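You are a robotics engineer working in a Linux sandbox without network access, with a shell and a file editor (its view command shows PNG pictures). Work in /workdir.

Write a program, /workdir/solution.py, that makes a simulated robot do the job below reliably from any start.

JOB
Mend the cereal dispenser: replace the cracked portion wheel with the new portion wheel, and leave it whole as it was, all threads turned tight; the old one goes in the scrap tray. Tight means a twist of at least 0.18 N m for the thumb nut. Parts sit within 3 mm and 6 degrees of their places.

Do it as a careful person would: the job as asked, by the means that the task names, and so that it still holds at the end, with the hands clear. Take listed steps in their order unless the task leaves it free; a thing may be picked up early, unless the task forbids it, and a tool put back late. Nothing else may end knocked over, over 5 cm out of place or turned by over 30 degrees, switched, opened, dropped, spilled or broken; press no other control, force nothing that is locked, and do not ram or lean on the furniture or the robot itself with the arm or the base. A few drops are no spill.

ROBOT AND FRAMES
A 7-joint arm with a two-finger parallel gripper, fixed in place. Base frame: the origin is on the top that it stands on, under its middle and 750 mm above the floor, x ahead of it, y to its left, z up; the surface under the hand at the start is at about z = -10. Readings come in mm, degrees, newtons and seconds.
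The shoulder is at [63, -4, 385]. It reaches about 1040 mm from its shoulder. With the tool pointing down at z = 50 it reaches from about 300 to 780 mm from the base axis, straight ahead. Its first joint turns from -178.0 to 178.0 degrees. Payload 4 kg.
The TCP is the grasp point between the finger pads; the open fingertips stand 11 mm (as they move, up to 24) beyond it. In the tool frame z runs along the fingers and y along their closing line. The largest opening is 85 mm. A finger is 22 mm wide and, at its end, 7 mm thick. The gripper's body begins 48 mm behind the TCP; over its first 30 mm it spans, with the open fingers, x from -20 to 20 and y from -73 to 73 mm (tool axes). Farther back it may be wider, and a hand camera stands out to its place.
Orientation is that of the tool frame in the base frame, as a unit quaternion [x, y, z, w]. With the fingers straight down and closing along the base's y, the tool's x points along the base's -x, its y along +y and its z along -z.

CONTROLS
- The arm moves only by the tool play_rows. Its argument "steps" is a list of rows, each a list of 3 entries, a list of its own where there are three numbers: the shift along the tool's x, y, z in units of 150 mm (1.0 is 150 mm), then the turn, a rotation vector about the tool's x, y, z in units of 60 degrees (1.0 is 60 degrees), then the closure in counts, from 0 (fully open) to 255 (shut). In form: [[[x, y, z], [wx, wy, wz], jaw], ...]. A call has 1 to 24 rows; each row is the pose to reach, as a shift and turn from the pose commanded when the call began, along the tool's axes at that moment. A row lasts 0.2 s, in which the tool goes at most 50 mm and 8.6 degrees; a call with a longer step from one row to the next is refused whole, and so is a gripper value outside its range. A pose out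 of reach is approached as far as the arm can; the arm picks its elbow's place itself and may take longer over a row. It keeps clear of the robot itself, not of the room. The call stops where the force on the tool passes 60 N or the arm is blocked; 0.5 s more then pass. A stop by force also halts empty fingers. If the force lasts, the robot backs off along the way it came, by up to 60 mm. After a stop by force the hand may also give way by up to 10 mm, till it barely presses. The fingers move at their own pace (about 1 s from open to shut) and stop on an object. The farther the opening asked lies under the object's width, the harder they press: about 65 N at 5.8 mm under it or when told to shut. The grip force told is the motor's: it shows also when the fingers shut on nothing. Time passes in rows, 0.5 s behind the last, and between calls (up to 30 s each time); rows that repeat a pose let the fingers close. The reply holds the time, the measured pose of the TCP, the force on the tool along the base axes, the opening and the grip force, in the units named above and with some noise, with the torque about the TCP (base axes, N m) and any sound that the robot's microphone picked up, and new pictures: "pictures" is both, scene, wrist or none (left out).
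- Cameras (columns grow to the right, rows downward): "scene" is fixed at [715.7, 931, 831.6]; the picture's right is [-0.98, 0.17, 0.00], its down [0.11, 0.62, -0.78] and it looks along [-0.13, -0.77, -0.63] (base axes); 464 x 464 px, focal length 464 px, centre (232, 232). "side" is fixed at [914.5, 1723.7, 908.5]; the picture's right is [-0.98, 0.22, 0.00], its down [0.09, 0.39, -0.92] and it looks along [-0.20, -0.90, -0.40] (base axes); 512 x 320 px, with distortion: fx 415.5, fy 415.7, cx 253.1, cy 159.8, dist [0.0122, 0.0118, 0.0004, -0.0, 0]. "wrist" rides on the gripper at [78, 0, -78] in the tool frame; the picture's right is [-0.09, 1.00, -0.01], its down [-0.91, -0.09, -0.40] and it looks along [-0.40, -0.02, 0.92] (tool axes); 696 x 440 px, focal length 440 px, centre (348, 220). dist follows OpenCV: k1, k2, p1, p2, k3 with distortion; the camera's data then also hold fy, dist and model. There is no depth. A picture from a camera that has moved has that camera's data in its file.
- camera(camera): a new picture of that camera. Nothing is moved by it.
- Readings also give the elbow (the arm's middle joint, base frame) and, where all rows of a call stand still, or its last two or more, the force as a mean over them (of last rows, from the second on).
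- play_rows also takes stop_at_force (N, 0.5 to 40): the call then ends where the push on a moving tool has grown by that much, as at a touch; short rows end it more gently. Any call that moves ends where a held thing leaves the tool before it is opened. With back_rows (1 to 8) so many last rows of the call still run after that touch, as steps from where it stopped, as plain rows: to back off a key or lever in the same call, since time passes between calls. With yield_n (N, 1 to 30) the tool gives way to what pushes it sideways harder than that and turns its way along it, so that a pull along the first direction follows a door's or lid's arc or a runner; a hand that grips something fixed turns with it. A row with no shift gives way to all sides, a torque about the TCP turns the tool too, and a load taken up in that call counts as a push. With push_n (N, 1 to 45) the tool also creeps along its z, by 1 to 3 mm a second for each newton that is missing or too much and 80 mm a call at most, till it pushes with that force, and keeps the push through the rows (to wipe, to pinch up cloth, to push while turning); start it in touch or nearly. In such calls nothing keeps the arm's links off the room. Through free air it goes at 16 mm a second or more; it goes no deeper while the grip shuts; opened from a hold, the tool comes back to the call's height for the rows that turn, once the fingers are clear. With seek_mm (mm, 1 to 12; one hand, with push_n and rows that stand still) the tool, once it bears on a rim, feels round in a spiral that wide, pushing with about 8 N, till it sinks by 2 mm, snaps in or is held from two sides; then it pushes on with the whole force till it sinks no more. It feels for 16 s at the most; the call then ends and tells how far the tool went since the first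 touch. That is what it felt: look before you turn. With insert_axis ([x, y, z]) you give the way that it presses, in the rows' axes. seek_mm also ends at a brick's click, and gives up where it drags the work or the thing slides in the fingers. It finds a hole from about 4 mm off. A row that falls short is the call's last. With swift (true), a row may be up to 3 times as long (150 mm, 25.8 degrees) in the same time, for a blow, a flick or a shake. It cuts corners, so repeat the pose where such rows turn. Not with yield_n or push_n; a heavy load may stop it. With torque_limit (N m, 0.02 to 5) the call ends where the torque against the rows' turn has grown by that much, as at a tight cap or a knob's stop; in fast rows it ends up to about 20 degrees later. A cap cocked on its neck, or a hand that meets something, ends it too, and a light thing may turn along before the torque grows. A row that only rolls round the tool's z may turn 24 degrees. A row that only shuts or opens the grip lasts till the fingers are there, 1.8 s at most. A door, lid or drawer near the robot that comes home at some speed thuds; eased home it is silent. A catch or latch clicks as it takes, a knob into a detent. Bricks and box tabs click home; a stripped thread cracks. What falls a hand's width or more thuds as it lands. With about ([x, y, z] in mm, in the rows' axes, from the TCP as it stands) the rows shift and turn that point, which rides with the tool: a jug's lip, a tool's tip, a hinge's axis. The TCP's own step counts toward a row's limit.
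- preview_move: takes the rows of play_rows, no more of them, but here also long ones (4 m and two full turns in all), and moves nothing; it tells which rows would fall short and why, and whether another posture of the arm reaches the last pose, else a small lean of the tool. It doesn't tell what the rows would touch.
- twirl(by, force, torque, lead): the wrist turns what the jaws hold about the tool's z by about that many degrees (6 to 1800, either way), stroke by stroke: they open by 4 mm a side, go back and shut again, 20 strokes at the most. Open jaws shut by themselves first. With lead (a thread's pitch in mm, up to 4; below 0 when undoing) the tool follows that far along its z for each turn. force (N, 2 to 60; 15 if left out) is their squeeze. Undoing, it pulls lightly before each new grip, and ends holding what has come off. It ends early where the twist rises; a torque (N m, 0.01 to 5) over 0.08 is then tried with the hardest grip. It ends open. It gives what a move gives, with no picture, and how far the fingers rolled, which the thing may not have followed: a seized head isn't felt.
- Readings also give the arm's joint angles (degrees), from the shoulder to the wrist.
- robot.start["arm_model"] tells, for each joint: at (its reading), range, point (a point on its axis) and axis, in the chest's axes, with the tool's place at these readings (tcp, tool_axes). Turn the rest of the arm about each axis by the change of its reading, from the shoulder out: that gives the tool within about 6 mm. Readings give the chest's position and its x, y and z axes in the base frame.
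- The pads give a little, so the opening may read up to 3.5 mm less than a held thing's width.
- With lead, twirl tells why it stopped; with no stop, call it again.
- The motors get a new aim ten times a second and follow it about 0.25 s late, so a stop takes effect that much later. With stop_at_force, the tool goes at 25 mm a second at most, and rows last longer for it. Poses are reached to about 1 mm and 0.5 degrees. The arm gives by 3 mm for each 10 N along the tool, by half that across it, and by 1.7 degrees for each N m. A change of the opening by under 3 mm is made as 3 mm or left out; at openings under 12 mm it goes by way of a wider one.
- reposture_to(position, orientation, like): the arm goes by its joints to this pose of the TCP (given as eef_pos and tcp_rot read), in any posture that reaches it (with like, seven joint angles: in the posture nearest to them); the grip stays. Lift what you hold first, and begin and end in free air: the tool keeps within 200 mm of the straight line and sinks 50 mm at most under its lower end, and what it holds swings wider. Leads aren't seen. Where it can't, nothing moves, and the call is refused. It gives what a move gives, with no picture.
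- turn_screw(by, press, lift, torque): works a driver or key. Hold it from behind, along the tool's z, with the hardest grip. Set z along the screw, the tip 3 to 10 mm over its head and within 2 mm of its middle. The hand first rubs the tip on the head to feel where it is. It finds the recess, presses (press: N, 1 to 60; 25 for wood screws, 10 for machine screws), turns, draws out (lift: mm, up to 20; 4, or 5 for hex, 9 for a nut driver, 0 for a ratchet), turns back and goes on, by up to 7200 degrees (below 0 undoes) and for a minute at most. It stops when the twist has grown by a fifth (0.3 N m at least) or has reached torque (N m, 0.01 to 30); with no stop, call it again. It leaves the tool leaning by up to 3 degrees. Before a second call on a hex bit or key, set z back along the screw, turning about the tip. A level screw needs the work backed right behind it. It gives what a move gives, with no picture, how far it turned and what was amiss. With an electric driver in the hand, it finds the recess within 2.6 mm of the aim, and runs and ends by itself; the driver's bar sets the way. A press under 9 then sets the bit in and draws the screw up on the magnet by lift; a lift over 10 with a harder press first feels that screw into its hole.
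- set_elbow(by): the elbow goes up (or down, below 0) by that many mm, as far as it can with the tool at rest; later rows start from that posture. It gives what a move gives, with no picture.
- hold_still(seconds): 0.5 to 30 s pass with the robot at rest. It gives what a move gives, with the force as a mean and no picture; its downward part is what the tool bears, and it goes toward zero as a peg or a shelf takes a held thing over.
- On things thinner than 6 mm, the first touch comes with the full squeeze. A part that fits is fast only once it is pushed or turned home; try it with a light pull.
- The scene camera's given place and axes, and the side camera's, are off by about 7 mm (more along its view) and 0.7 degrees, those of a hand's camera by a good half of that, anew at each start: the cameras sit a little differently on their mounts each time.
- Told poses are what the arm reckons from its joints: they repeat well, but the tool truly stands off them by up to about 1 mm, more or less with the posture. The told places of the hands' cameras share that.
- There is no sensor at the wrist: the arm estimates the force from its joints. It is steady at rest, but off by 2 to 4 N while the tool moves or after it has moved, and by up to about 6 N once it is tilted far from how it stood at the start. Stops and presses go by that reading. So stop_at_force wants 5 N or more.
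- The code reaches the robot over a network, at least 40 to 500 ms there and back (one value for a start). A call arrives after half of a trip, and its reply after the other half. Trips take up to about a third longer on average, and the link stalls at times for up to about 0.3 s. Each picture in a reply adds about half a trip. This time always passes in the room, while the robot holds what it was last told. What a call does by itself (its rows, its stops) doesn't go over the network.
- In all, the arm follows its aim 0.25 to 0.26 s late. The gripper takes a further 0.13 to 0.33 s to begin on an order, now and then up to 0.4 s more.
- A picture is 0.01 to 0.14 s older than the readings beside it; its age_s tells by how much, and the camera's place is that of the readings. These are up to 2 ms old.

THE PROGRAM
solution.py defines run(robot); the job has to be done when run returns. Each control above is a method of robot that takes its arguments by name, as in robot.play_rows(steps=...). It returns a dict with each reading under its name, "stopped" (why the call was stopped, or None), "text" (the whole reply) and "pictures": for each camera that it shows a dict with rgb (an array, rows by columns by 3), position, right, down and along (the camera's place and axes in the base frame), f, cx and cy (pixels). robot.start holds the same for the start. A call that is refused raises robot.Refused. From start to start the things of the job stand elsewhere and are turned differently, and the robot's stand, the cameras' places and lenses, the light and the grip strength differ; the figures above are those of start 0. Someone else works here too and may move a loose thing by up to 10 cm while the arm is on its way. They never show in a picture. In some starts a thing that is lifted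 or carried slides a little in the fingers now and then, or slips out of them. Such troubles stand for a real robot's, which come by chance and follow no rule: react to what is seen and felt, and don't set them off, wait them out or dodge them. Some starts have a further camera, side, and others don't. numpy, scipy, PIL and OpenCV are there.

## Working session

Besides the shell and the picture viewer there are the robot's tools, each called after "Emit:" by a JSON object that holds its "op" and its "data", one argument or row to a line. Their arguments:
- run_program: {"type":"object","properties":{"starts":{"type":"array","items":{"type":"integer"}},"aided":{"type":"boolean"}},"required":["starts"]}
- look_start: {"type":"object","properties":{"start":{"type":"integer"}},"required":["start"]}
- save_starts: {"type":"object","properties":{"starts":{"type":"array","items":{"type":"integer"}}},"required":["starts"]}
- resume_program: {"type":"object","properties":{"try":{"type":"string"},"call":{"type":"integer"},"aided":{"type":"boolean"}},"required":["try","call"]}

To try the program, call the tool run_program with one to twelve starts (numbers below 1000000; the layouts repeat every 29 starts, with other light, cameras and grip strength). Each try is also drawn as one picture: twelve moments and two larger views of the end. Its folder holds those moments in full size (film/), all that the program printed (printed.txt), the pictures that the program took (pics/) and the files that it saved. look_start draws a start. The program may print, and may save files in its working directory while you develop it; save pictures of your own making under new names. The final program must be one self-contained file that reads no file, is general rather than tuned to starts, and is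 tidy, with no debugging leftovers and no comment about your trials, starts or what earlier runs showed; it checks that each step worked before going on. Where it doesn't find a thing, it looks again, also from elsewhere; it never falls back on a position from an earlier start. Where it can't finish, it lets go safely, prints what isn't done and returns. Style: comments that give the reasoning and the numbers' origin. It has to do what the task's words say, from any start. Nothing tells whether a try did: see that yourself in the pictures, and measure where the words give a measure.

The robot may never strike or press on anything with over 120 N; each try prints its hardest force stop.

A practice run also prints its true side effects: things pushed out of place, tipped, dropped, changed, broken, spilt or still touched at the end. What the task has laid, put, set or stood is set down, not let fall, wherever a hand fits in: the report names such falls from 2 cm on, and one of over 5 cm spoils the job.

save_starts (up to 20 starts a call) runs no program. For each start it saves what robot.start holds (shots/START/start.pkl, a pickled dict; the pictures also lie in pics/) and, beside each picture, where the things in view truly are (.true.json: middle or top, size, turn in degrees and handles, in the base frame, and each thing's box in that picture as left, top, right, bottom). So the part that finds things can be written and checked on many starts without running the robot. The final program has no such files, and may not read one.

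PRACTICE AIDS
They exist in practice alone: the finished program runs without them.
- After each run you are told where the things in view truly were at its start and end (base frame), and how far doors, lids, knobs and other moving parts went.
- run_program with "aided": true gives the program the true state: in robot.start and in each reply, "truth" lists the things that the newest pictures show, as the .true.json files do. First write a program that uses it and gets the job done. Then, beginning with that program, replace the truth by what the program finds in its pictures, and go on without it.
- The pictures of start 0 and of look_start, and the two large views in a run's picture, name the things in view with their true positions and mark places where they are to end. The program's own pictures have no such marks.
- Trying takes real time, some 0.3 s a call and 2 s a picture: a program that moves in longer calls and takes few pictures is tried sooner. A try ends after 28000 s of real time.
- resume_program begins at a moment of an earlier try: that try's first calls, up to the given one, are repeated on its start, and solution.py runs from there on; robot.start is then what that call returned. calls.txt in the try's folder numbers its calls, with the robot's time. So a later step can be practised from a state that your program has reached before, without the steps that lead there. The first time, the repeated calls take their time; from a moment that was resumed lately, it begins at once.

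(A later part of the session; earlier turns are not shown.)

Emit:
{"op": "run_program", "data": {
  "starts": [2,5,7,11,16,22,27,13],
  "aided": true
}}

```text
start 2: the program ran to its end; ended at 976 s after 351 calls; force stops 0; side effects: none; picture: runs/046_start2/film.png
truly, at the start (base frame, mm): portion wheel middle [289.0, 137.0, 19.0], turned -141.0 degrees; baffle plate middle [432.0, 274.0, 123.0], turned -130.0 degrees; cereal stirrer middle [418.0, 272.0, 150.0], turned -130.0 degrees; cereal hopper middle [425.0, 280.0, 173.0], turned -130.0 degrees; hopper lid middle [425.0, 280.0, 240.0], turned -130.0 degrees; thumb nut middle [425.0, 280.0, 169.0], turned -130.0 degrees; cracked portion wheel middle [425.0, 280.0, 112.0], turned -130.0 degrees; scrap top [424.0, -64.0, -4.0], turned -131.0 degrees; scrap tray middle [424.0, -64.0, 7.0], turned -131.0 degrees
truly, at the end (base frame, mm): portion wheel middle [289.0, 137.0, 19.0], turned -141.0 degrees; baffle plate middle [611.0, 103.0, 3.0], turned -140.0 degrees; cereal stirrer middle [202.0, -431.0, 3.0], turned -30.0 degrees; cereal hopper middle [260.0, 442.0, 49.0], turned -72.0 degrees; hopper lid middle [421.0, 500.0, 10.0], turned -121.0 degrees; thumb nut middle [360.0, -240.0, 1.0], turned 164.0 degrees; cracked portion wheel middle [423.0, -65.0, 23.0], turned 71.0 degrees; scrap top [424.0, -64.0, -4.0], turned -131.0 degrees; handle board middle [105.0, -287.0, 68.0], turned -123.0 degrees; cross divider middle [56.0, -255.0, 22.0], turned -123.0 degrees; divider rest middle [56.0, -255.0, 4.0], turned -123.0 degrees; caddy base middle [-167.0, -398.0, 18.0], turned -130.0 degrees
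CRASH SystemError: bench limit; stirrer true 202 -431 foot -7 tilt 180
real 1173 s, cpu 159, calls 351

start 5: the program ran to its end; ended at 1716 s after 628 calls; force stops 0; side effects: none; picture: runs/046_start5/film.png
truly, at the start (base frame, mm): portion wheel middle [500.0, 223.0, 24.0], turned 9.0 degrees; baffle plate middle [330.0, 259.0, 117.0], turned 11.0 degrees; cereal stirrer middle [341.0, 253.0, 142.0], turned 11.0 degrees; cereal hopper middle [332.0, 251.0, 163.0], turned 11.0 degrees; hopper lid middle [332.0, 251.0, 223.0], turned 11.0 degrees; thumb nut middle [332.0, 251.0, 159.0], turned 11.0 degrees; cracked portion wheel middle [332.0, 251.0, 108.0], turned 11.0 degrees; scrap top [588.0, 436.0, 3.0], turned 0.0 degrees
truly, at the end (base frame, mm): portion wheel middle [503.0, 226.0, 24.0], turned 7.0 degrees; baffle plate middle [443.0, 67.0, 9.0], turned -20.0 degrees; cereal stirrer middle [624.0, 263.0, 9.0], turned 70.0 degrees; cereal hopper middle [351.0, 470.0, 51.0], turned 32.0 degrees; hopper lid middle [601.0, 115.0, 15.0], turned -45.0 degrees; thumb nut middle [717.0, 65.0, 7.0], turned -150.0 degrees; cracked portion wheel middle [245.0, 561.0, 24.0], turned -168.0 degrees; scrap top [588.0, 437.0, 3.0], turned 0.0 degrees; toppings sign middle [1027.0, 255.0, 21.0], turned 3.0 degrees; cross divider middle [918.0, 389.0, 28.0], turned -17.0 degrees; scrap tray middle [588.0, 437.0, 14.0], turned 0.0 degrees; cross divider middle [934.0, 443.0, 28.0], turned -17.0 degrees; divider rest middle [934.0, 443.0, 10.0], turned -17.0 degrees
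== stirrer disp True found [(182, 27), (211, 0)] picked [1] ev [141, 135] true 624 263 foot -1 tilt 0
   [235] heard: thud
== cracked wheel tray True found [(246, 18), (276, 0)] picked [1] ev [257, 293] true 245 560 foot -1 tilt 0
   [303] heard: thud, thud
   [340] out of reach, approached as far as the arm can: row 7 (row 7: joint 6 at its end (1 is at the shoulder); short by 28.0 mm and 0.0 degrees)
== cracked wheel disp True found [(323, 142), (353, 0)] picked [1] ev [260, 279] true 245 561 foot -1 tilt 0
   [379] heard: thud
== baffle plate disp True found [(390, 179), (420, 179), (448, 0)] picked [1, 1] ev [234, 270, 280] true 443 67 foot -1 tilt 0
   [471] heard: thud
   [566] out of reach, approached as far as the arm can: row 5 (row 5: joint 6 at its end (1 is at the shoulder); short by 24.0 mm and 1.0 degrees)
== lid disp True found [(512, 178), (548, 179), (580, 0)] picked [1, 1] ev [0, 0, 0, 0, 144, 124, 151] true 601 115 foot -1 tilt 0
   [603] heard: thud
== thumb nut disp True found [(614, 0)] picked [] ev [69] true 717 65 foot -1 tilt 0
The dispenser is mended, and the cracked wheel is in the scrap tray.
real 2322 s, cpu 616, calls 628

start 7: the program ran to its end; ended at 2150 s after 735 calls; force stops 0; side effects: none; picture: runs/046_start7/film.png
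truly, at the start (base frame, mm): portion wheel middle [504.0, 339.0, 20.0], turned -179.0 degrees; baffle plate middle [271.0, 312.0, 121.0], turned 30.0 degrees; cereal stirrer middle [285.0, 309.0, 148.0], turned 30.0 degrees; cereal hopper middle [276.0, 304.0, 171.0], turned 30.0 degrees; hopper lid middle [276.0, 304.0, 236.0], turned 30.0 degrees; thumb nut middle [276.0, 304.0, 166.0], turned 30.0 degrees; cracked portion wheel middle [276.0, 304.0, 111.0], turned 30.0 degrees; scrap top [469.0, 565.0, -2.0], turned 24.0 degrees; leaflet middle [-98.0, 388.0, 119.0], turned 40.0 degrees
truly, at the end (base frame, mm): portion wheel middle [537.0, 328.0, 20.0], turned 153.0 degrees; baffle plate middle [439.0, 148.0, 4.0], turned -20.0 degrees; cereal stirrer middle [636.0, 341.0, 4.0], turned -94.0 degrees; cereal hopper middle [221.0, 526.0, 50.0], turned 51.0 degrees; hopper lid middle [600.0, 215.0, 11.0], turned -150.0 degrees; thumb nut middle [510.0, 382.0, 2.0], turned 143.0 degrees; cracked portion wheel middle [65.0, 295.0, 20.0], turned 157.0 degrees; scrap top [468.0, 566.0, -2.0], turned 24.0 degrees; scrap tray middle [468.0, 566.0, 9.0], turned 24.0 degrees; cross divider middle [815.0, 631.0, 20.0], turned -6.0 degrees; cross divider middle [821.0, 683.0, 20.0], turned -6.0 degrees
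== stirrer disp True found [(206, 33), (234, 0)] picked [1] ev [140, 151] true 635 340 foot -6 tilt 0
   [259] heard: thud
   [281] out of reach, approached as far as the arm can: row 8 (row 8: joint 4 at its end (1 is at the shoulder); short by 20.0 mm and 6.0 degrees)
Could not get cracked wheel: the arm did not arrive: out of reach.
   [282] out of reach, approached as far as the arm can: row 4 (row 4: joint 4 at its end (1 is at the shoulder); short by 5.0 mm and 0.0 degrees)
   [284] heard: thud
== cracked wheel tray True found [(270, 141), (297, 144), (330, 0)] picked [1, 1] ev [272, 286, 308] true 75 296 foot -6 tilt 0
== cracked wheel disp True found [(366, 141), (395, 0)] picked [1] ev [262, 309] true 74 296 foot -6 tilt 0
   [420] heard: thud
== baffle plate disp True found [(431, 7), (459, 0)] picked [1] ev [307, 305] true 439 148 foot -6 tilt 0
== lid disp True found [(507, 12), (540, 0)] picked [1] ev [0, 111, 147] true 600 215 foot -6 tilt 0
   [563] heard: thud
Could not get thumb nut: the fingers do not get round the thumb nut.
CRASH SystemError: bench limit; thumb nut true 510 382 foot -6 tilt 0
real 2708 s, cpu 713, calls 735

start 11: the program ran to its end; ended at 1583 s after 642 calls; force stops 0; side effects: none; picture: runs/046_start11/film.png
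truly, at the start (base frame, mm): portion wheel middle [556.0, -211.0, 22.0], turned 178.0 degrees; baffle plate middle [476.0, -37.0, 118.0], turned -34.0 degrees; cereal stirrer middle [479.0, -49.0, 144.0], turned -34.0 degrees; cereal hopper middle [471.0, -44.0, 166.0], turned -34.0 degrees; hopper lid middle [471.0, -44.0, 228.0], turned -34.0 degrees; thumb nut middle [471.0, -44.0, 161.0], turned -34.0 degrees; cracked portion wheel middle [471.0, -44.0, 109.0], turned -34.0 degrees; scrap top [750.0, -94.0, 1.0], turned -22.0 degrees
truly, at the end (base frame, mm): portion wheel middle [556.0, -211.0, 22.0], turned 178.0 degrees; baffle plate middle [383.0, -242.0, 7.0], turned -71.0 degrees; cereal stirrer middle [627.0, -320.0, 7.0], turned -159.0 degrees; cereal hopper middle [653.0, 95.0, 50.0], turned -13.0 degrees; hopper lid middle [511.0, -362.0, 13.0], turned 76.0 degrees; thumb nut middle [670.0, -214.0, 5.0], turned 119.0 degrees; cracked portion wheel middle [263.0, 222.0, 22.0], turned -83.0 degrees; scrap top [750.0, -93.0, 1.0], turned -22.0 degrees; scrap tray middle [750.0, -93.0, 12.0], turned -22.0 degrees; cross divider middle [1028.0, -424.0, 24.0], turned -34.0 degrees; cross divider middle [1058.0, -380.0, 24.0], turned -34.0 degrees; divider rest middle [1058.0, -380.0, 7.0], turned -34.0 degrees; handle board middle [1089.0, -335.0, 68.0], turned -34.0 degrees; toppings sign middle [1009.0, -503.0, 19.0], turned -35.0 degrees
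   [167] heard: thud
== stirrer disp True found [(178, 178), (199, 178), (219, 179), (249, 179), (280, 0)] picked [0, 0, 1, 1] ev [149, 145, 143, 141, 151] true 627 -319 foot -3 tilt 0
   [305] heard: thud
== cracked wheel tray True found [(316, 0)] picked [] ev [258] true 339 131 foot -3 tilt 0
   [340] heard: thud
== cracked wheel disp True found [(353, 179), (385, 0)] picked [1] ev [266, 293] true 341 130 foot -3 tilt 0
== baffle plate disp True found [(420, 0)] picked [] ev [298] true 383 -242 foot -3 tilt 0
== lid disp True found [(464, 179), (516, 0), (545, 0)] picked [1, 1] ev [0, 128, 106, 134] true 506 -361 foot -3 tilt 0
   [581] heard: thud, thud
   [612] out of reach, approached as far as the arm can: row 10 (row 10: joint 6 at its end (1 is at the shoulder); short by 5.0 mm and 0.0 degrees)
   [613] out of reach, approached as far as the arm can: row 7 (row 7: joint 6 at its end (1 is at the shoulder); short by 31.0 mm and 1.0 degrees)
== thumb nut disp True found [(593, 179), (626, 0)] picked [1] ev [100, 69] true 670 -214 foot -3 tilt 0
The dispenser is mended, and the cracked wheel is in the scrap tray.
real 2031 s, cpu 387, calls 642

start 16: the program ran to its end; ended at 1393 s after 412 calls; force stops 0; side effects: none; picture: runs/046_start16/film.png
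truly, at the start (base frame, mm): portion wheel middle [403.0, 501.0, 26.0], turned 26.0 degrees; baffle plate middle [224.0, 423.0, 127.0], turned 52.0 degrees; cereal stirrer middle [238.0, 426.0, 153.0], turned 52.0 degrees; cereal hopper middle [231.0, 418.0, 176.0], turned 52.0 degrees; hopper lid middle [231.0, 418.0, 241.0], turned 52.0 degrees; thumb nut middle [231.0, 418.0, 172.0], turned 52.0 degrees; cracked portion wheel middle [231.0, 418.0, 117.0], turned 52.0 degrees; scrap top [305.0, 648.0, 4.0], turned 85.0 degrees; leaflet middle [-137.0, 298.0, 127.0], turned 56.0 degrees
truly, at the end (base frame, mm): portion wheel middle [358.0, 568.0, 26.0], turned 11.0 degrees; baffle plate middle [48.0, 569.0, 10.0], turned 60.0 degrees; cereal stirrer middle [362.0, 615.0, 11.0], turned 49.0 degrees; cereal hopper middle [384.0, 250.0, 55.0], turned -79.0 degrees; hopper lid middle [512.0, 376.0, 17.0], turned 12.0 degrees; thumb nut middle [530.0, 504.0, 8.0], turned -25.0 degrees; cracked portion wheel middle [288.0, 690.0, 30.0], turned 69.0 degrees; scrap top [286.0, 691.0, 4.0], turned 96.0 degrees; scrap tray middle [286.0, 691.0, 15.0], turned 96.0 degrees
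   [50] t=124 STOP stopped in row 21: the held thing left the tool; the commanded pose is now the measured on
Could not take off the hopper: the arm did not arrive: stopped in row 21: the held thing left the tool; the commanded pose is now the measured one.
   [168] heard: thud
   [168] t=424 STOP stopped in row 12: the held thing left the tool; the commanded pose is now the measured on
Could not take off the baffle plate: the arm did not arrive: stopped in row 12: the held thing left the tool; the commanded pose is now the measured one.
   [231] heard: thud
CRASH SystemError: bench limit; stirrer true 362 615 foot -20 tilt 155
real 1965 s, cpu 496, calls 412

start 22: the program ran to its end; ended at 979 s after 353 calls; force stops 0; side effects: none; picture: runs/046_start22/film.png
truly, at the start (base frame, mm): portion wheel middle [455.0, 321.0, 20.0], turned 30.0 degrees; baffle plate middle [609.0, 412.0, 120.0], turned -127.0 degrees; cereal stirrer middle [596.0, 409.0, 146.0], turned -127.0 degrees; cereal hopper middle [602.0, 417.0, 169.0], turned -127.0 degrees; hopper lid middle [602.0, 417.0, 233.0], turned -127.0 degrees; thumb nut middle [602.0, 417.0, 164.0], turned -127.0 degrees; cracked portion wheel middle [602.0, 417.0, 110.0], turned -127.0 degrees; scrap top [455.0, 44.0, -2.0], turned -128.0 degrees
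truly, at the end (base frame, mm): portion wheel middle [455.0, 320.0, 20.0], turned 31.0 degrees; baffle plate middle [288.0, 289.0, 4.0], turned -125.0 degrees; cereal stirrer middle [367.0, -336.0, 4.0], turned -11.0 degrees; cereal hopper middle [360.0, 459.0, 49.0], turned -168.0 degrees; hopper lid middle [665.0, 70.0, 11.0], turned -157.0 degrees; thumb nut middle [494.0, -151.0, 2.0], turned 85.0 degrees; cracked portion wheel middle [456.0, 43.0, 24.0], turned 111.0 degrees; scrap top [455.0, 44.0, -2.0], turned -128.0 degrees; handle board middle [304.0, -163.0, 61.0], turned -139.0 degrees; cross divider middle [270.0, -124.0, 20.0], turned -139.0 degrees; divider rest middle [270.0, -124.0, 4.0], turned -139.0 degrees; cross divider middle [236.0, -85.0, 20.0], turned -139.0 degrees; toppings sign middle [130.0, -101.0, 18.0], turned -84.0 degrees; caddy base middle [52.0, -295.0, 17.0], turned -127.0 degrees; scrap tray middle [455.0, 44.0, 8.0], turned -128.0 degrees; blueberry jar middle [37.0, -490.0, 35.0], turned -127.0 degrees
   [339] t=932 STOP stopped in row 6: the held thing left the tool; the commanded pose is now the measured one
Could not get stirrer: the arm did not arrive: stopped in row 6: the held thing left the tool; the commanded pose is now the measured one.
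CRASH SystemError: bench limit; stirrer true 367 -336 foot -6 tilt 180
real 1310 s, cpu 224, calls 353

start 27: the program ran to its end; ended at 929 s after 334 calls; force stops 0; side effects: cd wheel old on the floor; cd wheel old was dropped, not set down; picture: runs/046_start27/film.png
truly, at the start (base frame, mm): portion wheel middle [472.0, 248.0, 23.0], turned 123.0 degrees; baffle plate middle [286.0, 310.0, 119.0], turned 7.0 degrees; cereal stirrer middle [296.0, 303.0, 144.0], turned 7.0 degrees; cereal hopper middle [287.0, 302.0, 166.0], turned 7.0 degrees; hopper lid middle [287.0, 302.0, 228.0], turned 7.0 degrees; thumb nut middle [287.0, 302.0, 161.0], turned 7.0 degrees; cracked portion wheel middle [287.0, 302.0, 109.0], turned 7.0 degrees; scrap top [680.0, 358.0, 2.0], turned 7.0 degrees
truly, at the end (base frame, mm): portion wheel middle [472.0, 248.0, 23.0], turned 123.0 degrees; baffle plate middle [480.0, 427.0, 7.0], turned 0.0 degrees; cereal stirrer middle [556.0, 160.0, 7.0], turned 90.0 degrees; cereal hopper middle [335.0, 519.0, 51.0], turned 17.0 degrees; hopper lid middle [429.0, 105.0, 14.0], turned -33.0 degrees; thumb nut middle [660.0, 119.0, 5.0], turned 38.0 degrees; scrap top [689.0, 364.0, 2.0], turned 9.0 degrees
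   [179] heard: thud
== stirrer disp True found [(190, 0)] picked [] ev [133] true 556 160 foot -2 tilt 0
   [219] heard: thud
   [264] heard: thud
Could not get cracked wheel: the cracked wheel is nowhere to be seen.
Could not get cracked wheel: the cracked wheel is nowhere to be seen.
== cracked wheel tray False found [(230, 147), (250, 146)] picked [0, 1] ev [259, 259, 0, 0] true 1212 -388 foot -742 tilt 0
The dispenser is mended, and the cracked wheel is in the scrap tray.
real 1262 s, cpu 255, calls 334

start 13: the program ran to its end; ended at 1270 s after 344 calls; force stops 0; side effects: cd stirrer on the floor; picture: runs/046_start13/film.png
truly, at the start (base frame, mm): portion wheel middle [224.0, 444.0, 19.0], turned -116.0 degrees; baffle plate middle [197.0, 632.0, 119.0], turned -85.0 degrees; cereal stirrer middle [190.0, 621.0, 145.0], turned -85.0 degrees; cereal hopper middle [189.0, 631.0, 168.0], turned -85.0 degrees; hopper lid middle [189.0, 631.0, 232.0], turned -85.0 degrees; thumb nut middle [189.0, 631.0, 163.0], turned -85.0 degrees; cracked portion wheel middle [189.0, 631.0, 109.0], turned -85.0 degrees; scrap top [462.0, 374.0, -3.0], turned -69.0 degrees
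truly, at the end (base frame, mm): portion wheel middle [224.0, 444.0, 19.0], turned -116.0 degrees; baffle plate middle [283.0, 278.0, 3.0], turned -110.0 degrees; cereal stirrer middle [-528.0, 401.0, -737.0], turned -159.0 degrees; cereal hopper middle [30.0, 472.0, 48.0], turned -76.0 degrees; hopper lid middle [520.0, 180.0, 10.0], turned -105.0 degrees; thumb nut middle [145.0, 355.0, 1.0], turned -6.0 degrees; cracked portion wheel middle [463.0, 373.0, 23.0], turned 130.0 degrees; scrap top [462.0, 374.0, -3.0], turned -69.0 degrees; handle board middle [371.0, -4.0, 63.0], turned -144.0 degrees; cross divider middle [340.0, 39.0, 20.0], turned -144.0 degrees; cross divider middle [309.0, 83.0, 20.0], turned -144.0 degrees; divider rest middle [340.0, 39.0, 3.0], turned -144.0 degrees; toppings sign middle [147.0, -74.0, 17.0], turned -86.0 degrees; caddy base middle [261.0, -266.0, 16.0], turned -85.0 degrees; scrap tray middle [462.0, 374.0, 8.0], turned -69.0 degrees
   [172] heard: thud
Could not get stirrer: the stirrer is nowhere to be seen.
CRASH SystemError: bench limit; stirrer true -528 401 foot -747 tilt 180
real 1948 s, cpu 541, calls 344
```

```bash
cd /workdir && ls && wc -l src/*.py && cat final.sh build.sh && ls tries 2>/dev/null | tail -20
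```

```text
__pycache__
build.sh
dev
final.sh
final_v1.py
pics
runs
shots
solution.py
src
src_v1
src_v2
start0
summ.py
summ2.py
v
   26 src/00_head.py
  102 src/10_geometry.py
  121 src/20_shapes.py
   74 src/25_parts.py
   80 src/30_view.py
  227 src/35_eye.py
  180 src/40_arm.py
   98 src/50_table.py
  460 src/60_hand.py
  154 src/65_salvage.py
  321 src/70_job.py
 1843 total
#!/bin/bash
cat /workdir/src/*.py | grep -v '^ *trace(' > /workdir/solution.py && python3 -m py_compile /workdir/solution.py && echo final built
awk 'length > 120 {print FILENAME": "FNR}' /workdir/solution.py; grep -n "trace\|\.last\b\|truth\|pickle" /workdir/solution.py
#!/bin/bash
# dev build: sources + harness (+ optional extra line)
cat /workdir/src/*.py /workdir/dev/harness.py > /workdir/solution.py && echo "$1" >> /workdir/solution.py && python3 -m py_compile /workdir/solution.py && echo built
```

```bash
cd /workdir && cat src/00_head.py src/65_salvage.py
```

```text
"""Mends the cereal dispenser.

The dispenser is a stack round one upright spindle: portion wheel, baffle plate, stirrer and thumb nut,
with the hopper and its lid over them. The stack is taken down onto bare places of the table, the cracked
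wheel is stood in the scrap tray, and the stack is built up again on the new wheel.

- Finding: the room's cameras only hint at the dispenser's place. Everything is measured with the hand's
  camera, by fitting the parts' outlines to the edges in its pictures. Its own mounting error, the table's
  height and the dispenser's size come from seeing the same parts from several sides.
- Handling: a loose part is looked at again just before it is gripped, as someone may have moved it, and
  again in the fingers before it is seated, as it may have slid. Parts are lowered by touch.
- Checking: the opening tells whether a part is held, a picture whether it sits, a pull whether the nut
  is on its thread, and the torque whether it is tight. A step that fails is begun again with a search.

Lengths are in mm, angles in degrees, poses are 4 x 4 matrices in the base frame unless said otherwise.
"""

from contextlib import suppress
from dataclasses import dataclass
from functools import partial
from itertools import chain, islice, product

import cv2
import numpy as np
from numpy.linalg import inv, norm
from scipy.spatial.transform import Rotation


# ---------------------------------------------------------------- fallen parts

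class Salvage:
    """Finds a part that has slipped out of the fingers, and stands it in the open again.

    The hand can't lean far enough to turn a part right over. But the parts are so flat that they
    tip upright from some 70 degrees; else they come to lie on their side, and a further pass does it.
    """

    HULL = hull(4)
    STEEPEST = 75.0  # at this lean the wrist just clears the table
    BACK = frame((0, 0, -60))  # from a grasp to where the fingers are clear of the part

    def __init__(self, hand, part):
        self.hand, self.arm, self.eye, self.part = hand, hand.arm, hand.eye, part
        self.tried = []  # the tool's poses that have been used; none is tried twice

    def handles(self):
        """Where the part can be gripped: poses in its axes whose y is the closing line, each with its width."""
        part, scale = self.part, self.eye.scale
        usual = (0, part.wall, part.shape.height - part.depth / 2, part.width, 22.5)
        for (*place, width, first), step in ((usual, 15), (part.spare, part.period or 15))[:1 + bool(part.spare)]:
            for yaw in first + np.arange(0, 360, step):
                yield upright((0, 0), 0, yaw) @ frame(scale * np.array(place)), scale * width

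    def swept(self, width):
        """Points that the hand covers while it closes on that width, with 1.5 mm to spare at the fingers."""
        side = width / 2 + np.arange(4.5, Hand.GAP / 2 + 9, 3)
        fingers = product(np.linspace(-12.5, 12.5, 9), np.r_[-side, side], np.arange(finger_tip(width) + 1.5, -22, -3))
        return np.vstack([list(fingers), self.HULL[SLICE:]])

    def clearance(self, pose, grasp, points):
        """How far the hand stays over the part's lowest point, with the part in that pose."""
        tool = pose @ grasp
        if lean_of(tool) > self.STEEPEST:
            return -np.inf
        return carried(tool, points)[:, 2].min() - self.eye.lowest(self.part, pose)

    def ending(self, grasp, points):
        """The pose nearest to upright, over the origin, in which the grasp brings the part within 8 mm of the table."""
        for tilt in sorted(range(-180, 180, 4), key=abs):
            pose = frame(rotation=turn(tilt * grasp[:3, 1]))
            short = -self.clearance(pose, grasp, points)
            if short < 8:
                return self.eye.resting(self.part, pose[:3, :3], np.zeros(2), max(short, 0))
        return None

    def awkwardness(self, tool):
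        """The hand's own cost, and more for whatever it would meet on its way in, and unless it leans across the arm.

        Pointing outward by over 24 degrees would turn the wrist over; 45 degrees back would bend it to its limit.
        """
        depths = [self.hand.overlap(carried(pose, self.HULL), self.part) for pose in (tool, tool @ self.BACK)]
        met = np.maximum(np.reshape(depths, (-1, SLICE)).max(1), 0).sum()
        outward, askance = (tool[:2, 2] @ unit(place) for place in (wrist_of(tool)[:2], tool[:2, 3] - BASE))
        strained = not -0.7 < outward < -0.45 * tool[2, 2]
        return self.hand.awkwardness(tool, self.part) + 2 * met + 1e3 * strained + 30 * abs(askance)

    def grasp_at(self, pads, width, points):
        """The grasp with the handle farthest in between the pads that leaves the hand free, or None."""
        for deep, aside in product((10, 7, 4), (0, -4, 4, -8, 8)):
            grasp = pads @ frame((aside, 0, deep - finger_tip(width)))
            if (self.clearance(self.part.pose, grasp, points) > 0
                    and not self.part.shape.contains(carried(grasp, points) / self.eye.scale).any()):
                return grasp
        return None

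    def plans(self):
        """Ways to take the part, each as a cost, the tool's pose, the width held and the pose for setting it down."""
        for handle, width in self.handles():
            points = self.swept(width)
            for lean, flip in product(range(0, 360, 8), (0, 180)):
                grasp = self.grasp_at(handle @ frame(rotation=turn((0, lean, 0)) @ turn((0, 0, flip))), width, points)
                if grasp is None or (end := self.ending(grasp, points)) is None:
                    continue
                tool = self.part.pose @ grasp
                # The tilt that is left counts most; a grip by the very tips and a steep lean count as well.
                cost = 3 * tilt_of(end) + 4 * norm((grasp - handle)[:3, 3]) + 0.3 * lean_of(tool)
                if all(norm(change_of(tool, other)) > 25 for other in self.tried):
                    yield cost + self.awkwardness(tool), tool, width, end

    def berths(self, end):
        """The tool's poses, each after its cost, for setting the part down where it has 70 mm to tip over."""
        hand, table = self.hand, self.hand.table
        hand.berths.pop(self.part, None)
        places = table.cells[::8, ::8]
        room = hand.room(self.part, 0)[::8, ::8] - self.eye.scale * self.part.shape.radius
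        for place, spare in zip(places[room > 0], room[room > 0]):
            cost = 3 * max(70 - spare, 0) + 4 * max(abs(norm(place - BASE) - 500) - 80, 0)  # the middle of the reach
            for yaw in range(0, 360, 20):
                tool = upright(place, table.z, yaw) @ end @ inv(hand.hold)
                yield cost + self.awkwardness(tool), tool

    @staticmethod
    def over(tool):
        """The hand upright above that pose and over everything. It travels like that, and leans only on the spot."""
        return drawn_in(pointing_down(tool[:2, 3], 380, yaw_of(tool)))

    def cheapest(self, choices):
        """The best choice that the arm can reach, without its cost. Each begins with a cost and the tool's pose."""
        for _, tool, *rest in sorted(choices, key=lambda choice: choice[0])[:150]:
            if self.arm.can_go(self.over(tool), shifted(tool @ self.BACK, z=60), tool):
                return tool, *rest
        raise Trouble(f"the arm finds no way to stand the {self.part.name} up")

    def pick_up(self, tool, width):
        """Takes the part along the fingers and draws it back that way, which frees it from under an edge."""
        hand, arm, part = self.hand, self.arm, self.part
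        back, along = tool @ self.BACK, tool[:3, 2]
        self.tried.append(tool)
        arm.opening = width + Hand.GAP
        hand.travel(self.over(tool))
        hand.travel(back)
        if arm.pose[2, 3] > back[2, 3] + 3:
            return False
        if arm.feel(tool, along=along) or arm.feel(tool, along=along):
            arm.grip(0)
            hand.held, hand.hold, hand.span = part, inv(tool) @ part.pose, width
        trace("picked", part, hand.gripping(), arm.width, tool)
        if not hand.gripping():  # whatever else the fingers have caught stays where it is
            hand.held = None
            arm.grip(width + Hand.GAP)
        arm.feel(back, 25, along)
        return hand.held is not None

    def put_down(self, tool):
        hand, arm = self.hand, self.arm
        hand.travel(self.over(tool))
        hand.travel(shifted(tool, z=60))
        hand.lower(shifted(tool, z=4) @ hand.hold)  # no deeper than planned, as the hand is close to the table too
        trace("tipped", self.part, arm.pose @ hand.hold, tool)
        hand.held = None
        arm.release(hand.span + Hand.GAP)
        arm.feel(arm.pose @ self.BACK, 25, tool[:3, 2])

    def stand_up(self):
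        """Ends with the part where it can be taken from above."""
        hand, arm, part = self.hand, self.arm, self.part
        for _ in range(8):
            hand.locate(part, (arm.pose if part.pose is None else part.pose)[:2, 3])
            trace("found", part, part.pose)
            if hand.handy(part):
                return
            tool, width, end = self.cheapest(self.plans())
            trace("plan", part, tool, width, end)
            picked = self.pick_up(tool, width)
            hand.travel(self.over(arm.pose))
            if picked:
                part.pose = None
                self.put_down(*self.cheapest(self.berths(end)))
                hand.travel(self.over(arm.pose))
        raise Trouble(f"the {part.name} can't be stood up")
```

```bash
cd /workdir && cat src/10_geometry.py src/20_shapes.py src/25_parts.py src/40_arm.py
```

```text
# ---------------------------------------------------------------- geometry

UP = np.array([0.0, 0.0, 1.0])


def frame(position=(0, 0, 0), rotation=None):
    """A rigid pose as a 4 x 4 matrix."""
    pose = np.eye(4)
    pose[:3, 3] = position
    if rotation is not None:
        pose[:3, :3] = rotation
    return pose


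def turn(degrees):
    """The rotation matrix of a rotation vector in degrees."""
    return Rotation.from_rotvec(np.radians(degrees)).as_matrix()


def turn_of(rotation):
    """The rotation vector, in degrees, of a rotation matrix or a pose."""
    return np.degrees(Rotation.from_matrix(rotation[:3, :3]).as_rotvec())


def upright(xy, z, yaw=0.0):
    """The pose of a thing that stands with its foot at the height z."""
    return frame((xy[0], xy[1], z), turn((0, 0, yaw)))


def pointing_down(xy, z, yaw):
    """The pose of the tool with its fingers down and its camera toward the heading yaw."""
    return upright(xy, z, yaw) @ frame(rotation=turn((180, 0, 0)))


def shifted(pose, x=0.0, y=0.0, z=0.0):
    """The pose moved along the base's axes."""
    return frame((x, y, z)) @ pose


def nudged(pose, change):
    """The pose moved in its own axes by three shifts (mm) and a rotation vector (degrees)."""
    return pose @ frame(change[:3], turn(change[3:6]))


def change_of(start, end):
    """The nudge that takes one pose to another."""
    step = inv(start) @ end
    return np.r_[step[:3, 3], turn_of(step)]


def carried(pose, points):
    """Points that are given in the pose's own axes, in the frame that the pose is given in."""
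    return points @ pose[:3, :3].T + pose[:3, 3]


def heading(vector):
    return float(np.degrees(np.arctan2(vector[1], vector[0])))


def toward(degrees):
    """The level unit vector of a heading."""
    angle = np.radians(degrees)
    return np.stack([np.cos(angle), np.sin(angle)], axis=-1)


def yaw_of(pose):
    return heading(pose[:, 0])


def tilt_of(pose):
    return float(np.degrees(np.arccos(np.clip(pose[2, 2], -1, 1))))


def wrapped(angle, period=360.0):
    """The angle, brought within half a period of 0."""
    return (angle + period / 2) % period - period / 2


def unit(vectors):
    return vectors / np.maximum(norm(vectors, axis=-1, keepdims=True), 1e-9)


def raised(places, z):
    """Points in space from places given as x, y."""
    return np.concatenate([places, np.full((*np.shape(places)[:-1], 1), z)], axis=-1)


def grid(middle, reach, step):
    """The places of a square grid round middle; x grows along its rows."""
    line = np.arange(-(reach // step), reach // step + 1) * step
    return np.stack(np.meshgrid(line, line), axis=-1) + np.asarray(middle)[:2]


def outlines(mask):
    return cv2.findContours(np.uint8(mask), cv2.RETR_EXTERNAL, cv2.CHAIN_APPROX_NONE)[0]


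def paint(image, loops):
    """Sets to 1 what the loops enclose; they are given in pixels, fractions included."""
    cv2.fillPoly(image, [np.int32(np.clip(loop, -1e5, 1e5) * 16) for loop in loops], 1, shift=4)


# ---------------------------------------------------------------- the parts

def arc(radius, first=0.0, last=360.0):
    """Points of a circle, or of a part of one, 3 mm or 10 degrees apart at most."""
    sweep = abs(last - first)
    count = max(int(sweep / 10), int(np.radians(sweep) * radius / 3))
    return radius * toward(np.linspace(first, last, count, endpoint=sweep < 360))


def bar(angle, near, far, width):
    """A rectangle that runs outward along the heading angle."""
    corners = np.array([(near, -width / 2), (far, -width / 2), (far, width / 2), (near, width / 2)])
    return corners @ turn((0, 0, angle))[:2, :2].T


class Shape:
    """A body of upright prisms, each given as (low, high, outer loop, holes ...).

    marks are the radii of a bore or a cap in the middle of its foot and of its top: 0 if there is none,
    below 0 if it has more of the part's colour than the part itself.
    """

    CELL, HALF = 0.5, 100.0  # the maps of its top and bottom: a close picture's pixel, and room for the widest part
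    SHOWS = 1.0  # the share of the outline that can be expected to show

    def __init__(self, *prisms, marks=(0, 0)):
        self.prisms, self.marks = prisms, marks
        size = int(2 * self.HALF / self.CELL)
        self.top = np.full((size, size), -np.inf, np.float32)
        self.bottom = np.full((size, size), np.inf, np.float32)
        rows = []
        for low, high, *loops in prisms:
            cover = np.zeros((size, size), np.uint8)
            paint(cover, [(loop + self.HALF) / self.CELL for loop in loops])
            self.top[cover > 0] = np.maximum(self.top[cover > 0], high)
            self.bottom[cover > 0] = np.minimum(self.bottom[cover > 0], low)
            for loop in [loops[0]] + [hole[::-1] for hole in loops[1:]]:
                rows += self.edges(loop, low, high)
        self.points, self.along, self.face_a, self.face_b = np.array(rows).transpose(1, 0, 2)
        self.height = self.points[:, 2].max()
        self.level = self.points[:, 2].mean()
        self.radius = norm(self.points[:, :2], axis=1).max()

    @staticmethod
    def edges(loop, low, high):
        """Points on a prism's edges, each with the edge's direction and its two faces' normals."""
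        sides = np.roll(loop, -1, axis=0) - loop
        along = raised(unit(sides), 0)
        out = np.cross(along, (0, 0, 1))
        rows = []
        for i, (corner, side) in enumerate(zip(loop, sides)):
            count = max(1, int(norm(side) / 2))
            for share in (np.arange(count) + 0.5) / count:
                for z, up in ((low, -1), (high, 1)):
                    rows.append(((*(corner + share * side), z), along[i], out[i], (0, 0, up)))
            for z in np.arange(low + 2, high - 1.9, 2):
                rows.append(((*corner, z), (0, 0, 1), out[i - 1], out[i]))
        return rows

    def contains(self, points):
        cell = np.rint((points[..., :2] + self.HALF) / self.CELL)
        column, row = np.moveaxis(np.clip(cell, 0, len(self.top) - 1).astype(int), -1, 0)
        return (self.bottom[row, column] < points[..., 2]) & (points[..., 2] < self.top[row, column])

    def outline(self, eye):
        """The edge points that stand against the background as seen from eye,
        with their directions along the edge and out of the body."""
        ray = unit(self.points - eye)
        # An edge is on the outline if just one of its faces is seen, and a ray that passes it hits nothing else.
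        keep = (ray * self.face_a).sum(1) * (ray * self.face_b).sum(1) < 0
        points, along, ray = self.points[keep], self.along[keep], ray[keep]
        out = unit(np.cross(along, ray))
        out *= np.sign((out * (self.face_a + self.face_b)[keep]).sum(1))[:, None]
        span = np.hypot(2 * self.radius, self.height)
        line = points + np.arange(-span, span, 1.5)[:, None, None] * ray
        free = ~(self.contains(line + 0.9 * out) | self.contains(line + 2.5 * out)).any(0)
        edges, ring = [[points[free], along[free], out[free]]], raised(arc(1), 0)
        for radius, z, up in zip(self.marks, (0, self.height), (-1, 1)):
            if radius and up * unit(eye - (0, 0, z))[2] > 0.3:
                edges.append([(0, 0, z) + abs(radius) * ring, np.cross(ring, (0, 0, 1)), -np.sign(radius) * ring])
        return np.hstack(edges)

    def pattern(self, project, size):
        """A filter that answers where the body stands out; project gives its points' places in it."""
        inside = np.zeros((size, size), np.uint8)
        for low, high, *loops in self.prisms:
            for z in np.linspace(low, high, int((high - low) / 4) + 2):
                paint(inside, [project(raised(loop, z)) for loop in loops])
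        return contrast(inside, 4)


class Bands(Shape):
    """A clear tube, of which only the dark bands round its two ends show well."""

    SHOWS = 0.75  # they fade against the dispenser's dark base

    def __init__(self, radius, height, wall, band):
        super().__init__((0, height, arc(radius), arc(radius - wall)))
        self.level = height - band / 2
        self.rims = ((0, -1), (band, 1), (height - band, -1), (height, 1))

    def outline(self, eye):
        ring = arc(self.radius)
        # Where the wall is seen edge on, within 7 degrees, a band's two rims run together.
        ring = ring[np.abs((unit(eye - raised(ring, self.height / 2))[:, :2] * unit(ring)).sum(1)) > 0.12]
        along = np.cross((0, 0, 1), unit(raised(ring, 0)))
        return np.hstack([[raised(ring, z), along, raised(0 * ring, up)] for z, up in self.rims])

    def pattern(self, project, size):
        inside = np.zeros((size, size), np.uint8)
        ring = project(raised(arc(self.radius), self.level))
        cv2.polylines(inside, [np.int32(ring * 16)], True, 1, shift=4)
        return contrast(inside, 2)


def contrast(inside, border):
    """The filter for the mean inside a mask less the mean in a border round it."""
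    around = cv2.dilate(inside, np.ones((3, 3), np.uint8), iterations=border) - inside
    return np.float32(inside / inside.sum() - around / around.sum())


# Each of these is higher on things of its colour. Only steps in them are used, so the light hardly matters.

def dark(rgb):
    return -rgb.max(-1)


def white(rgb):
    return rgb.min(-1)


def red(rgb):
    return rgb[..., 0] - (rgb[..., 1] + rgb[..., 2]) / 2


def blue(rgb):
    return rgb[..., 2] - rgb[..., 0]


def yellow(rgb):
    """The last term sets it off against the red tray."""
    return rgb[..., :2].min(-1) - rgb[..., 2] - np.maximum(rgb[..., 0] - 1.5 * rgb[..., 1], 0) / 2


@dataclass(eq=False)
class Part:
    """One thing of the job. Lengths are nominal; the dispenser's own scale multiplies them."""

    name: str
    shape: Shape
    colour: callable  # what is higher on the part than around it
    period: float = 0  # the turn after which it looks the same; 0 if it is round
    seat: float = 0  # height of its foot over the table when it is in its place
    entry: float = 0  # how far over the seat it first meets the dispenser
    width: float = 0  # where it is gripped
    depth: float = 0  # how far the fingertips go down beside it
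    wall: float = 0  # how far from its axis it is gripped
    spare: tuple = ()  # a further place to grip it by if it has fallen: x, y, z, the width along y, and a turn
    pose: np.ndarray = None  # where it was last seen or left
    home: np.ndarray = None  # where it belongs


def lobed(radius, depth, lobes):
    angles = np.arange(0, 360, 5)
    return (radius + depth * np.cos(np.radians(lobes * angles)))[:, None] * toward(angles)


def make_parts():
    """The parts in the order in which they come off, then the new wheel and the fixed cup that holds it.

    The measures are those of the model of dispenser, taken from close pictures. All parts but the hopper
    are gripped by a hub or knob in their middle; the hopper is too wide for that and is pinched by its wall.
    """
    wheel = Shape((0, 52.2, arc(12.1)), *[(0.6, 23.9, bar(angle, 10, 53.6, 3.9)) for angle in range(0, 360, 60)],
                  marks=(4.6, 4.6))
    window = np.r_[arc(53.2, 30, 150), arc(19.2, 150, 30)]
    baffle = Shape((0.5, 4.2, arc(66.6), window), (0.5, 4.2, bar(90, 60, 84, 15)), (0.5, 9.2, arc(62.3), arc(53.2)),
                   (0.5, 20.1, arc(19.2)), marks=(13.4, 13.4))
    stirrer = Shape((0.2, 20.1, arc(12.15)), *[(1.9, 6.4, bar(angle, 10, 43.8, 3.9)) for angle in (0, 120, 240)],
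                    marks=(4.5, 4.5))
    cup = Shape((0, 26.1, arc(62.7), arc(56.5)), *[(0, 35.9, bar(90, 70.2, 84, 6.6) + (x, 0)) for x in (-12.6, 12.6)])
    lid = Shape((0, 7.3, arc(59), arc(55)), (7.3, 11.1, arc(65.9)), (12, 32, arc(13)), marks=(0, 13))
    nut = Shape((0, 3.7, arc(9)), (3.7, 15, lobed(15.7, 0.57, 8)), marks=(-4.3, 0))
    return [
        Part("lid", lid, dark, 0, 222, 8, 26, 15, spare=(0, 57, 0, 4, 0)),  # its skirt
        Part("hopper", Bands(64, 110, 4, 5), dark, 0, 120, 9, 4, 30, wall=62),
        Part("thumb nut", nut, dark, 45, 162.3, 11, 32, 12, spare=(0, 0, 5, 32, 22.5)),  # low on its knob
        Part("stirrer", stirrer, white, 120, 142, 31, 24, 11.5, spare=(32, 0, 4, 4, 0)),  # an arm
        Part("baffle plate", baffle, red, 360, 116, 26, 38, 12, spare=(78, 0, 2, 15, 90)),  # its tab
        Part("cracked wheel", wheel, yellow, 60, 90, 83, 24, 22, spare=(40, 0, 10, 4, 0)),  # a vane
        Part("new wheel", wheel, blue, 60, 90, 83, 24, 22, spare=(40, 0, 10, 4, 0)),
        Part("cup", cup, white, 360, 90),
    ]


# ---------------------------------------------------------------- the arm

# From robot.start["arm_model"]: the first joint's axis, the shoulder's height, the wrist's centre
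# behind the TCP, and how near and far it can be from the shoulder (243 and 735, less a reserve).
BASE, SHOULDER_Z, WRIST, NEAREST, FARTHEST = np.array([60.0, 0.0]), 385.0, 309.5, 256.0, 724.0
WIDEST = 85.0  # the largest opening


class Trouble(Exception):
    """A step has not worked out."""


class Lost(Trouble):
    """A search of the whole table has not found a thing."""


def finger_tip(width):
    """How far the tips stand beyond the TCP: they swing on 57 mm links, from 11 mm open to 24 shut."""
    return np.sqrt(57 ** 2 - (width / 2 - 5.5) ** 2) - 32.7


def wrist_of(tool):
    """The wrist's centre, counted from the shoulder."""
    return tool[:3, 3] - WRIST * tool[:3, 2] - (*BASE, SHOULDER_Z)


def in_reach(tool):
    return NEAREST <= norm(wrist_of(tool)) <= FARTHEST


def drawn_in(tool):
    """The pose, shifted on its level as far as it takes to come within reach and leave the hand room to turn."""
    wrist = wrist_of(tool)
    out = norm(wrist[:2])
    allowed = np.clip(out, NEAREST + 35, np.sqrt((FARTHEST - 1) ** 2 - wrist[2] ** 2))
    return shifted(tool, *(wrist[:2] * (allowed / out - 1)))


def ducked(tool):
    """The pose, lowered if it is too far out to be reached at its height."""
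    wrist = wrist_of(tool)
    return shifted(tool, z=min(np.sqrt(max(FARTHEST ** 2 - wrist[:2] @ wrist[:2], 0)) - wrist[2], 0))


def bearing(place):
    return heading(place[:2] - BASE)


def twist_of(tool):
    """The tool's heading against the arm's, which is about the last joint's angle."""
    return wrapped(yaw_of(tool) - bearing(tool[:2, 3]))


def lean_of(tool):
    return 180 - tilt_of(tool)


def sweep(start, end, start_twist, step=45.0):
    """Poses from start to end, one for each row.

    They go round the base, as the arm can't pass close by it, and never take the
    last joint through its end.
    """
    def terms(tool, twist):
        lean = turn_of(tool @ inv(pointing_down((0, 0), 0, yaw_of(tool))))
        return np.array([norm(tool[:2, 3] - BASE), bearing(tool[:2, 3]), tool[2, 3], twist, *lean])
    first, last = terms(start, start_twist), terms(end, twist_of(end))
    change = last - first
    length = norm([change[0], np.radians(change[1]) * max(first[0], last[0]), change[2]])
    count = int(max(length / step, norm([change[1] + change[3], *change[4:]]) / 7.8)) + 1  # a row may turn by 8.6
    poses = []
    for radius, angle, z, twist, *lean in np.linspace(first, last, count + 1)[1:]:
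        rotation = turn(lean) @ pointing_down((0, 0), 0, angle + twist)[:3, :3]
        poses.append(ducked(frame((*(BASE + radius * toward(angle)), z), rotation)))
    return poses


class Arm:
    """Moves by poses in the base frame.

    The arm misses its aim by a millimetre or so, and that drifts only over seconds. So all
    rows are counted from the measured pose, which takes most of it out of short moves.
    """

    def __init__(self, robot):
        self.robot, self.opening = robot, WIDEST
        self.note(robot.start)

    def note(self, reply):
        self.reply, self.width = reply, reply["width"]
        self.pose = frame(reply["eef_pos"], Rotation.from_quat(reply["tcp_rot"]).as_matrix())
        joint = reply["joint angles"][6]
        self.twist = joint + wrapped(twist_of(self.pose) - joint)

    def order(self, control, **arguments):
        try:
            self.note(control(**arguments))
        except self.robot.Refused as refusal:
            raise Trouble(f"a move was refused ({refusal})") from refusal

    def rows(self, changes):
        jaw = int(np.clip(round(255 * (1 - self.opening / WIDEST)), 0, 255))
        return [[list(row[:3] / 150), list(row[3:] / 60), jaw] for row in np.array(changes, float)]

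    def send(self, changes, **options):
        """One call of rows, each a shift and a turn in the tool's axes. True if it ran to its end."""
        self.order(self.robot.play_rows, steps=self.rows(changes), **options)
        return not self.reply["stopped"] and "out of reach" not in self.reply["text"]

    def follow(self, poses, **options):
        """Plays a row for each pose, or several where the step is too long for one (50 mm, 8.6 degrees)."""
        rows = []
        for start, end in zip([self.pose] + poses, poses):
            step = change_of(start, end)
            count = int(max(norm(step[:3]) / 48, norm(step[3:]) / 8.2)) + 1
            rows += [nudged(start, step * (i + 1) / count) for i in range(count)]
        return all(self.send([change_of(self.pose, row) for row in rows[first:first + 21]], **options)
                   for first in range(0, len(rows), 21))  # 21 rows turn by less than half a turn

    def way(self, stations, step=44.0):
        poses, twist = [self.pose], self.twist
        for station in stations:
            poses += sweep(poses[-1], station, twist, step)
            twist = twist_of(station)
        return poses[1:]

    def can_go(self, *stations):
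        poses = self.way(stations)[::-1]
        poses = poses[::len(poses) // 24 + 1][::-1]  # a preview has 24 rows at most, but they may be long
        steps = self.rows([change_of(self.pose, pose) for pose in poses])
        return "would fall short" not in self.robot.preview_move(steps=steps)

    def go(self, *stations, step=44.0):
        """Moves through free air."""
        poses = self.way(stations, step)
        if not self.follow(poses + poses[-1:]):
            raise Trouble("the arm did not arrive: " + (self.reply["stopped"] or "out of reach"))

    def feel(self, tool, force=7.0, along=UP):
        """Moves to a pose along a line. False if it meets something before.

        The force is the least that stands clear of the 2 to 4 N by which the arm's estimate wanders.
        """
        back = along * ((self.pose - tool)[:3, 3] @ along)
        shifts = np.linspace(back, 0, int(norm(back) / 4.5) + 2)[1:]  # such moves make 5 mm a row at most
        return self.follow([shifted(tool, *shift) for shift in shifts], stop_at_force=force)

    def roll(self, degrees, lead, rate, **options):
        """Turns about the tool's z by rate degrees a row and advances by lead mm a turn."""
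        shares = np.linspace(0, 1, int(np.ceil(abs(degrees) / rate)) + 1)[1:, None]
        return self.send(shares * (0, 0, lead * degrees / 360, 0, 0, degrees), **options)

    def grip(self, opening):
        self.opening = opening
        self.send([np.zeros(6)])

    def release(self, opening):
        """Eases the squeeze off before opening, as a light part jumps when it is let go at once."""
        for stage in (self.width - 0.5, self.width + 3, opening):
            self.grip(stage)

    def cramped(self):
        """Whether the upper arm leans back, or the wrist has turned over or is bent nearly to its 117 degrees."""
        _, shoulder, _, _, forearm, wrist, _ = self.reply["joint angles"]
        return shoulder < 0 or not 0 < wrist < 113 or abs(forearm) > 85

    def unfold(self):
        """Goes high up into the plain posture, in which the hand can turn far either way."""
        self.follow(sweep(self.pose, shifted(self.pose, z=max(400 - self.pose[2, 3], 0)), self.twist))
        angle, twist = bearing(self.pose[:, 3]), float(np.clip(self.twist, -110, 110))
        out = np.clip(norm(self.pose[:2, 3] - BASE), 380, 560)
        tool = pointing_down(BASE + out * toward(angle), 430, angle + twist)
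        if self.cramped():
            with suppress(Trouble):  # if the joints find no way, rows at least lead out of the corner
                self.order(self.robot.reposture_to, position=list(tool[:3, 3]), like=[angle, 20, 0, 80, 0, 80, twist],
                           orientation=list(Rotation.from_matrix(tool[:3, :3]).as_quat()))
                return
        self.go(tool)
```

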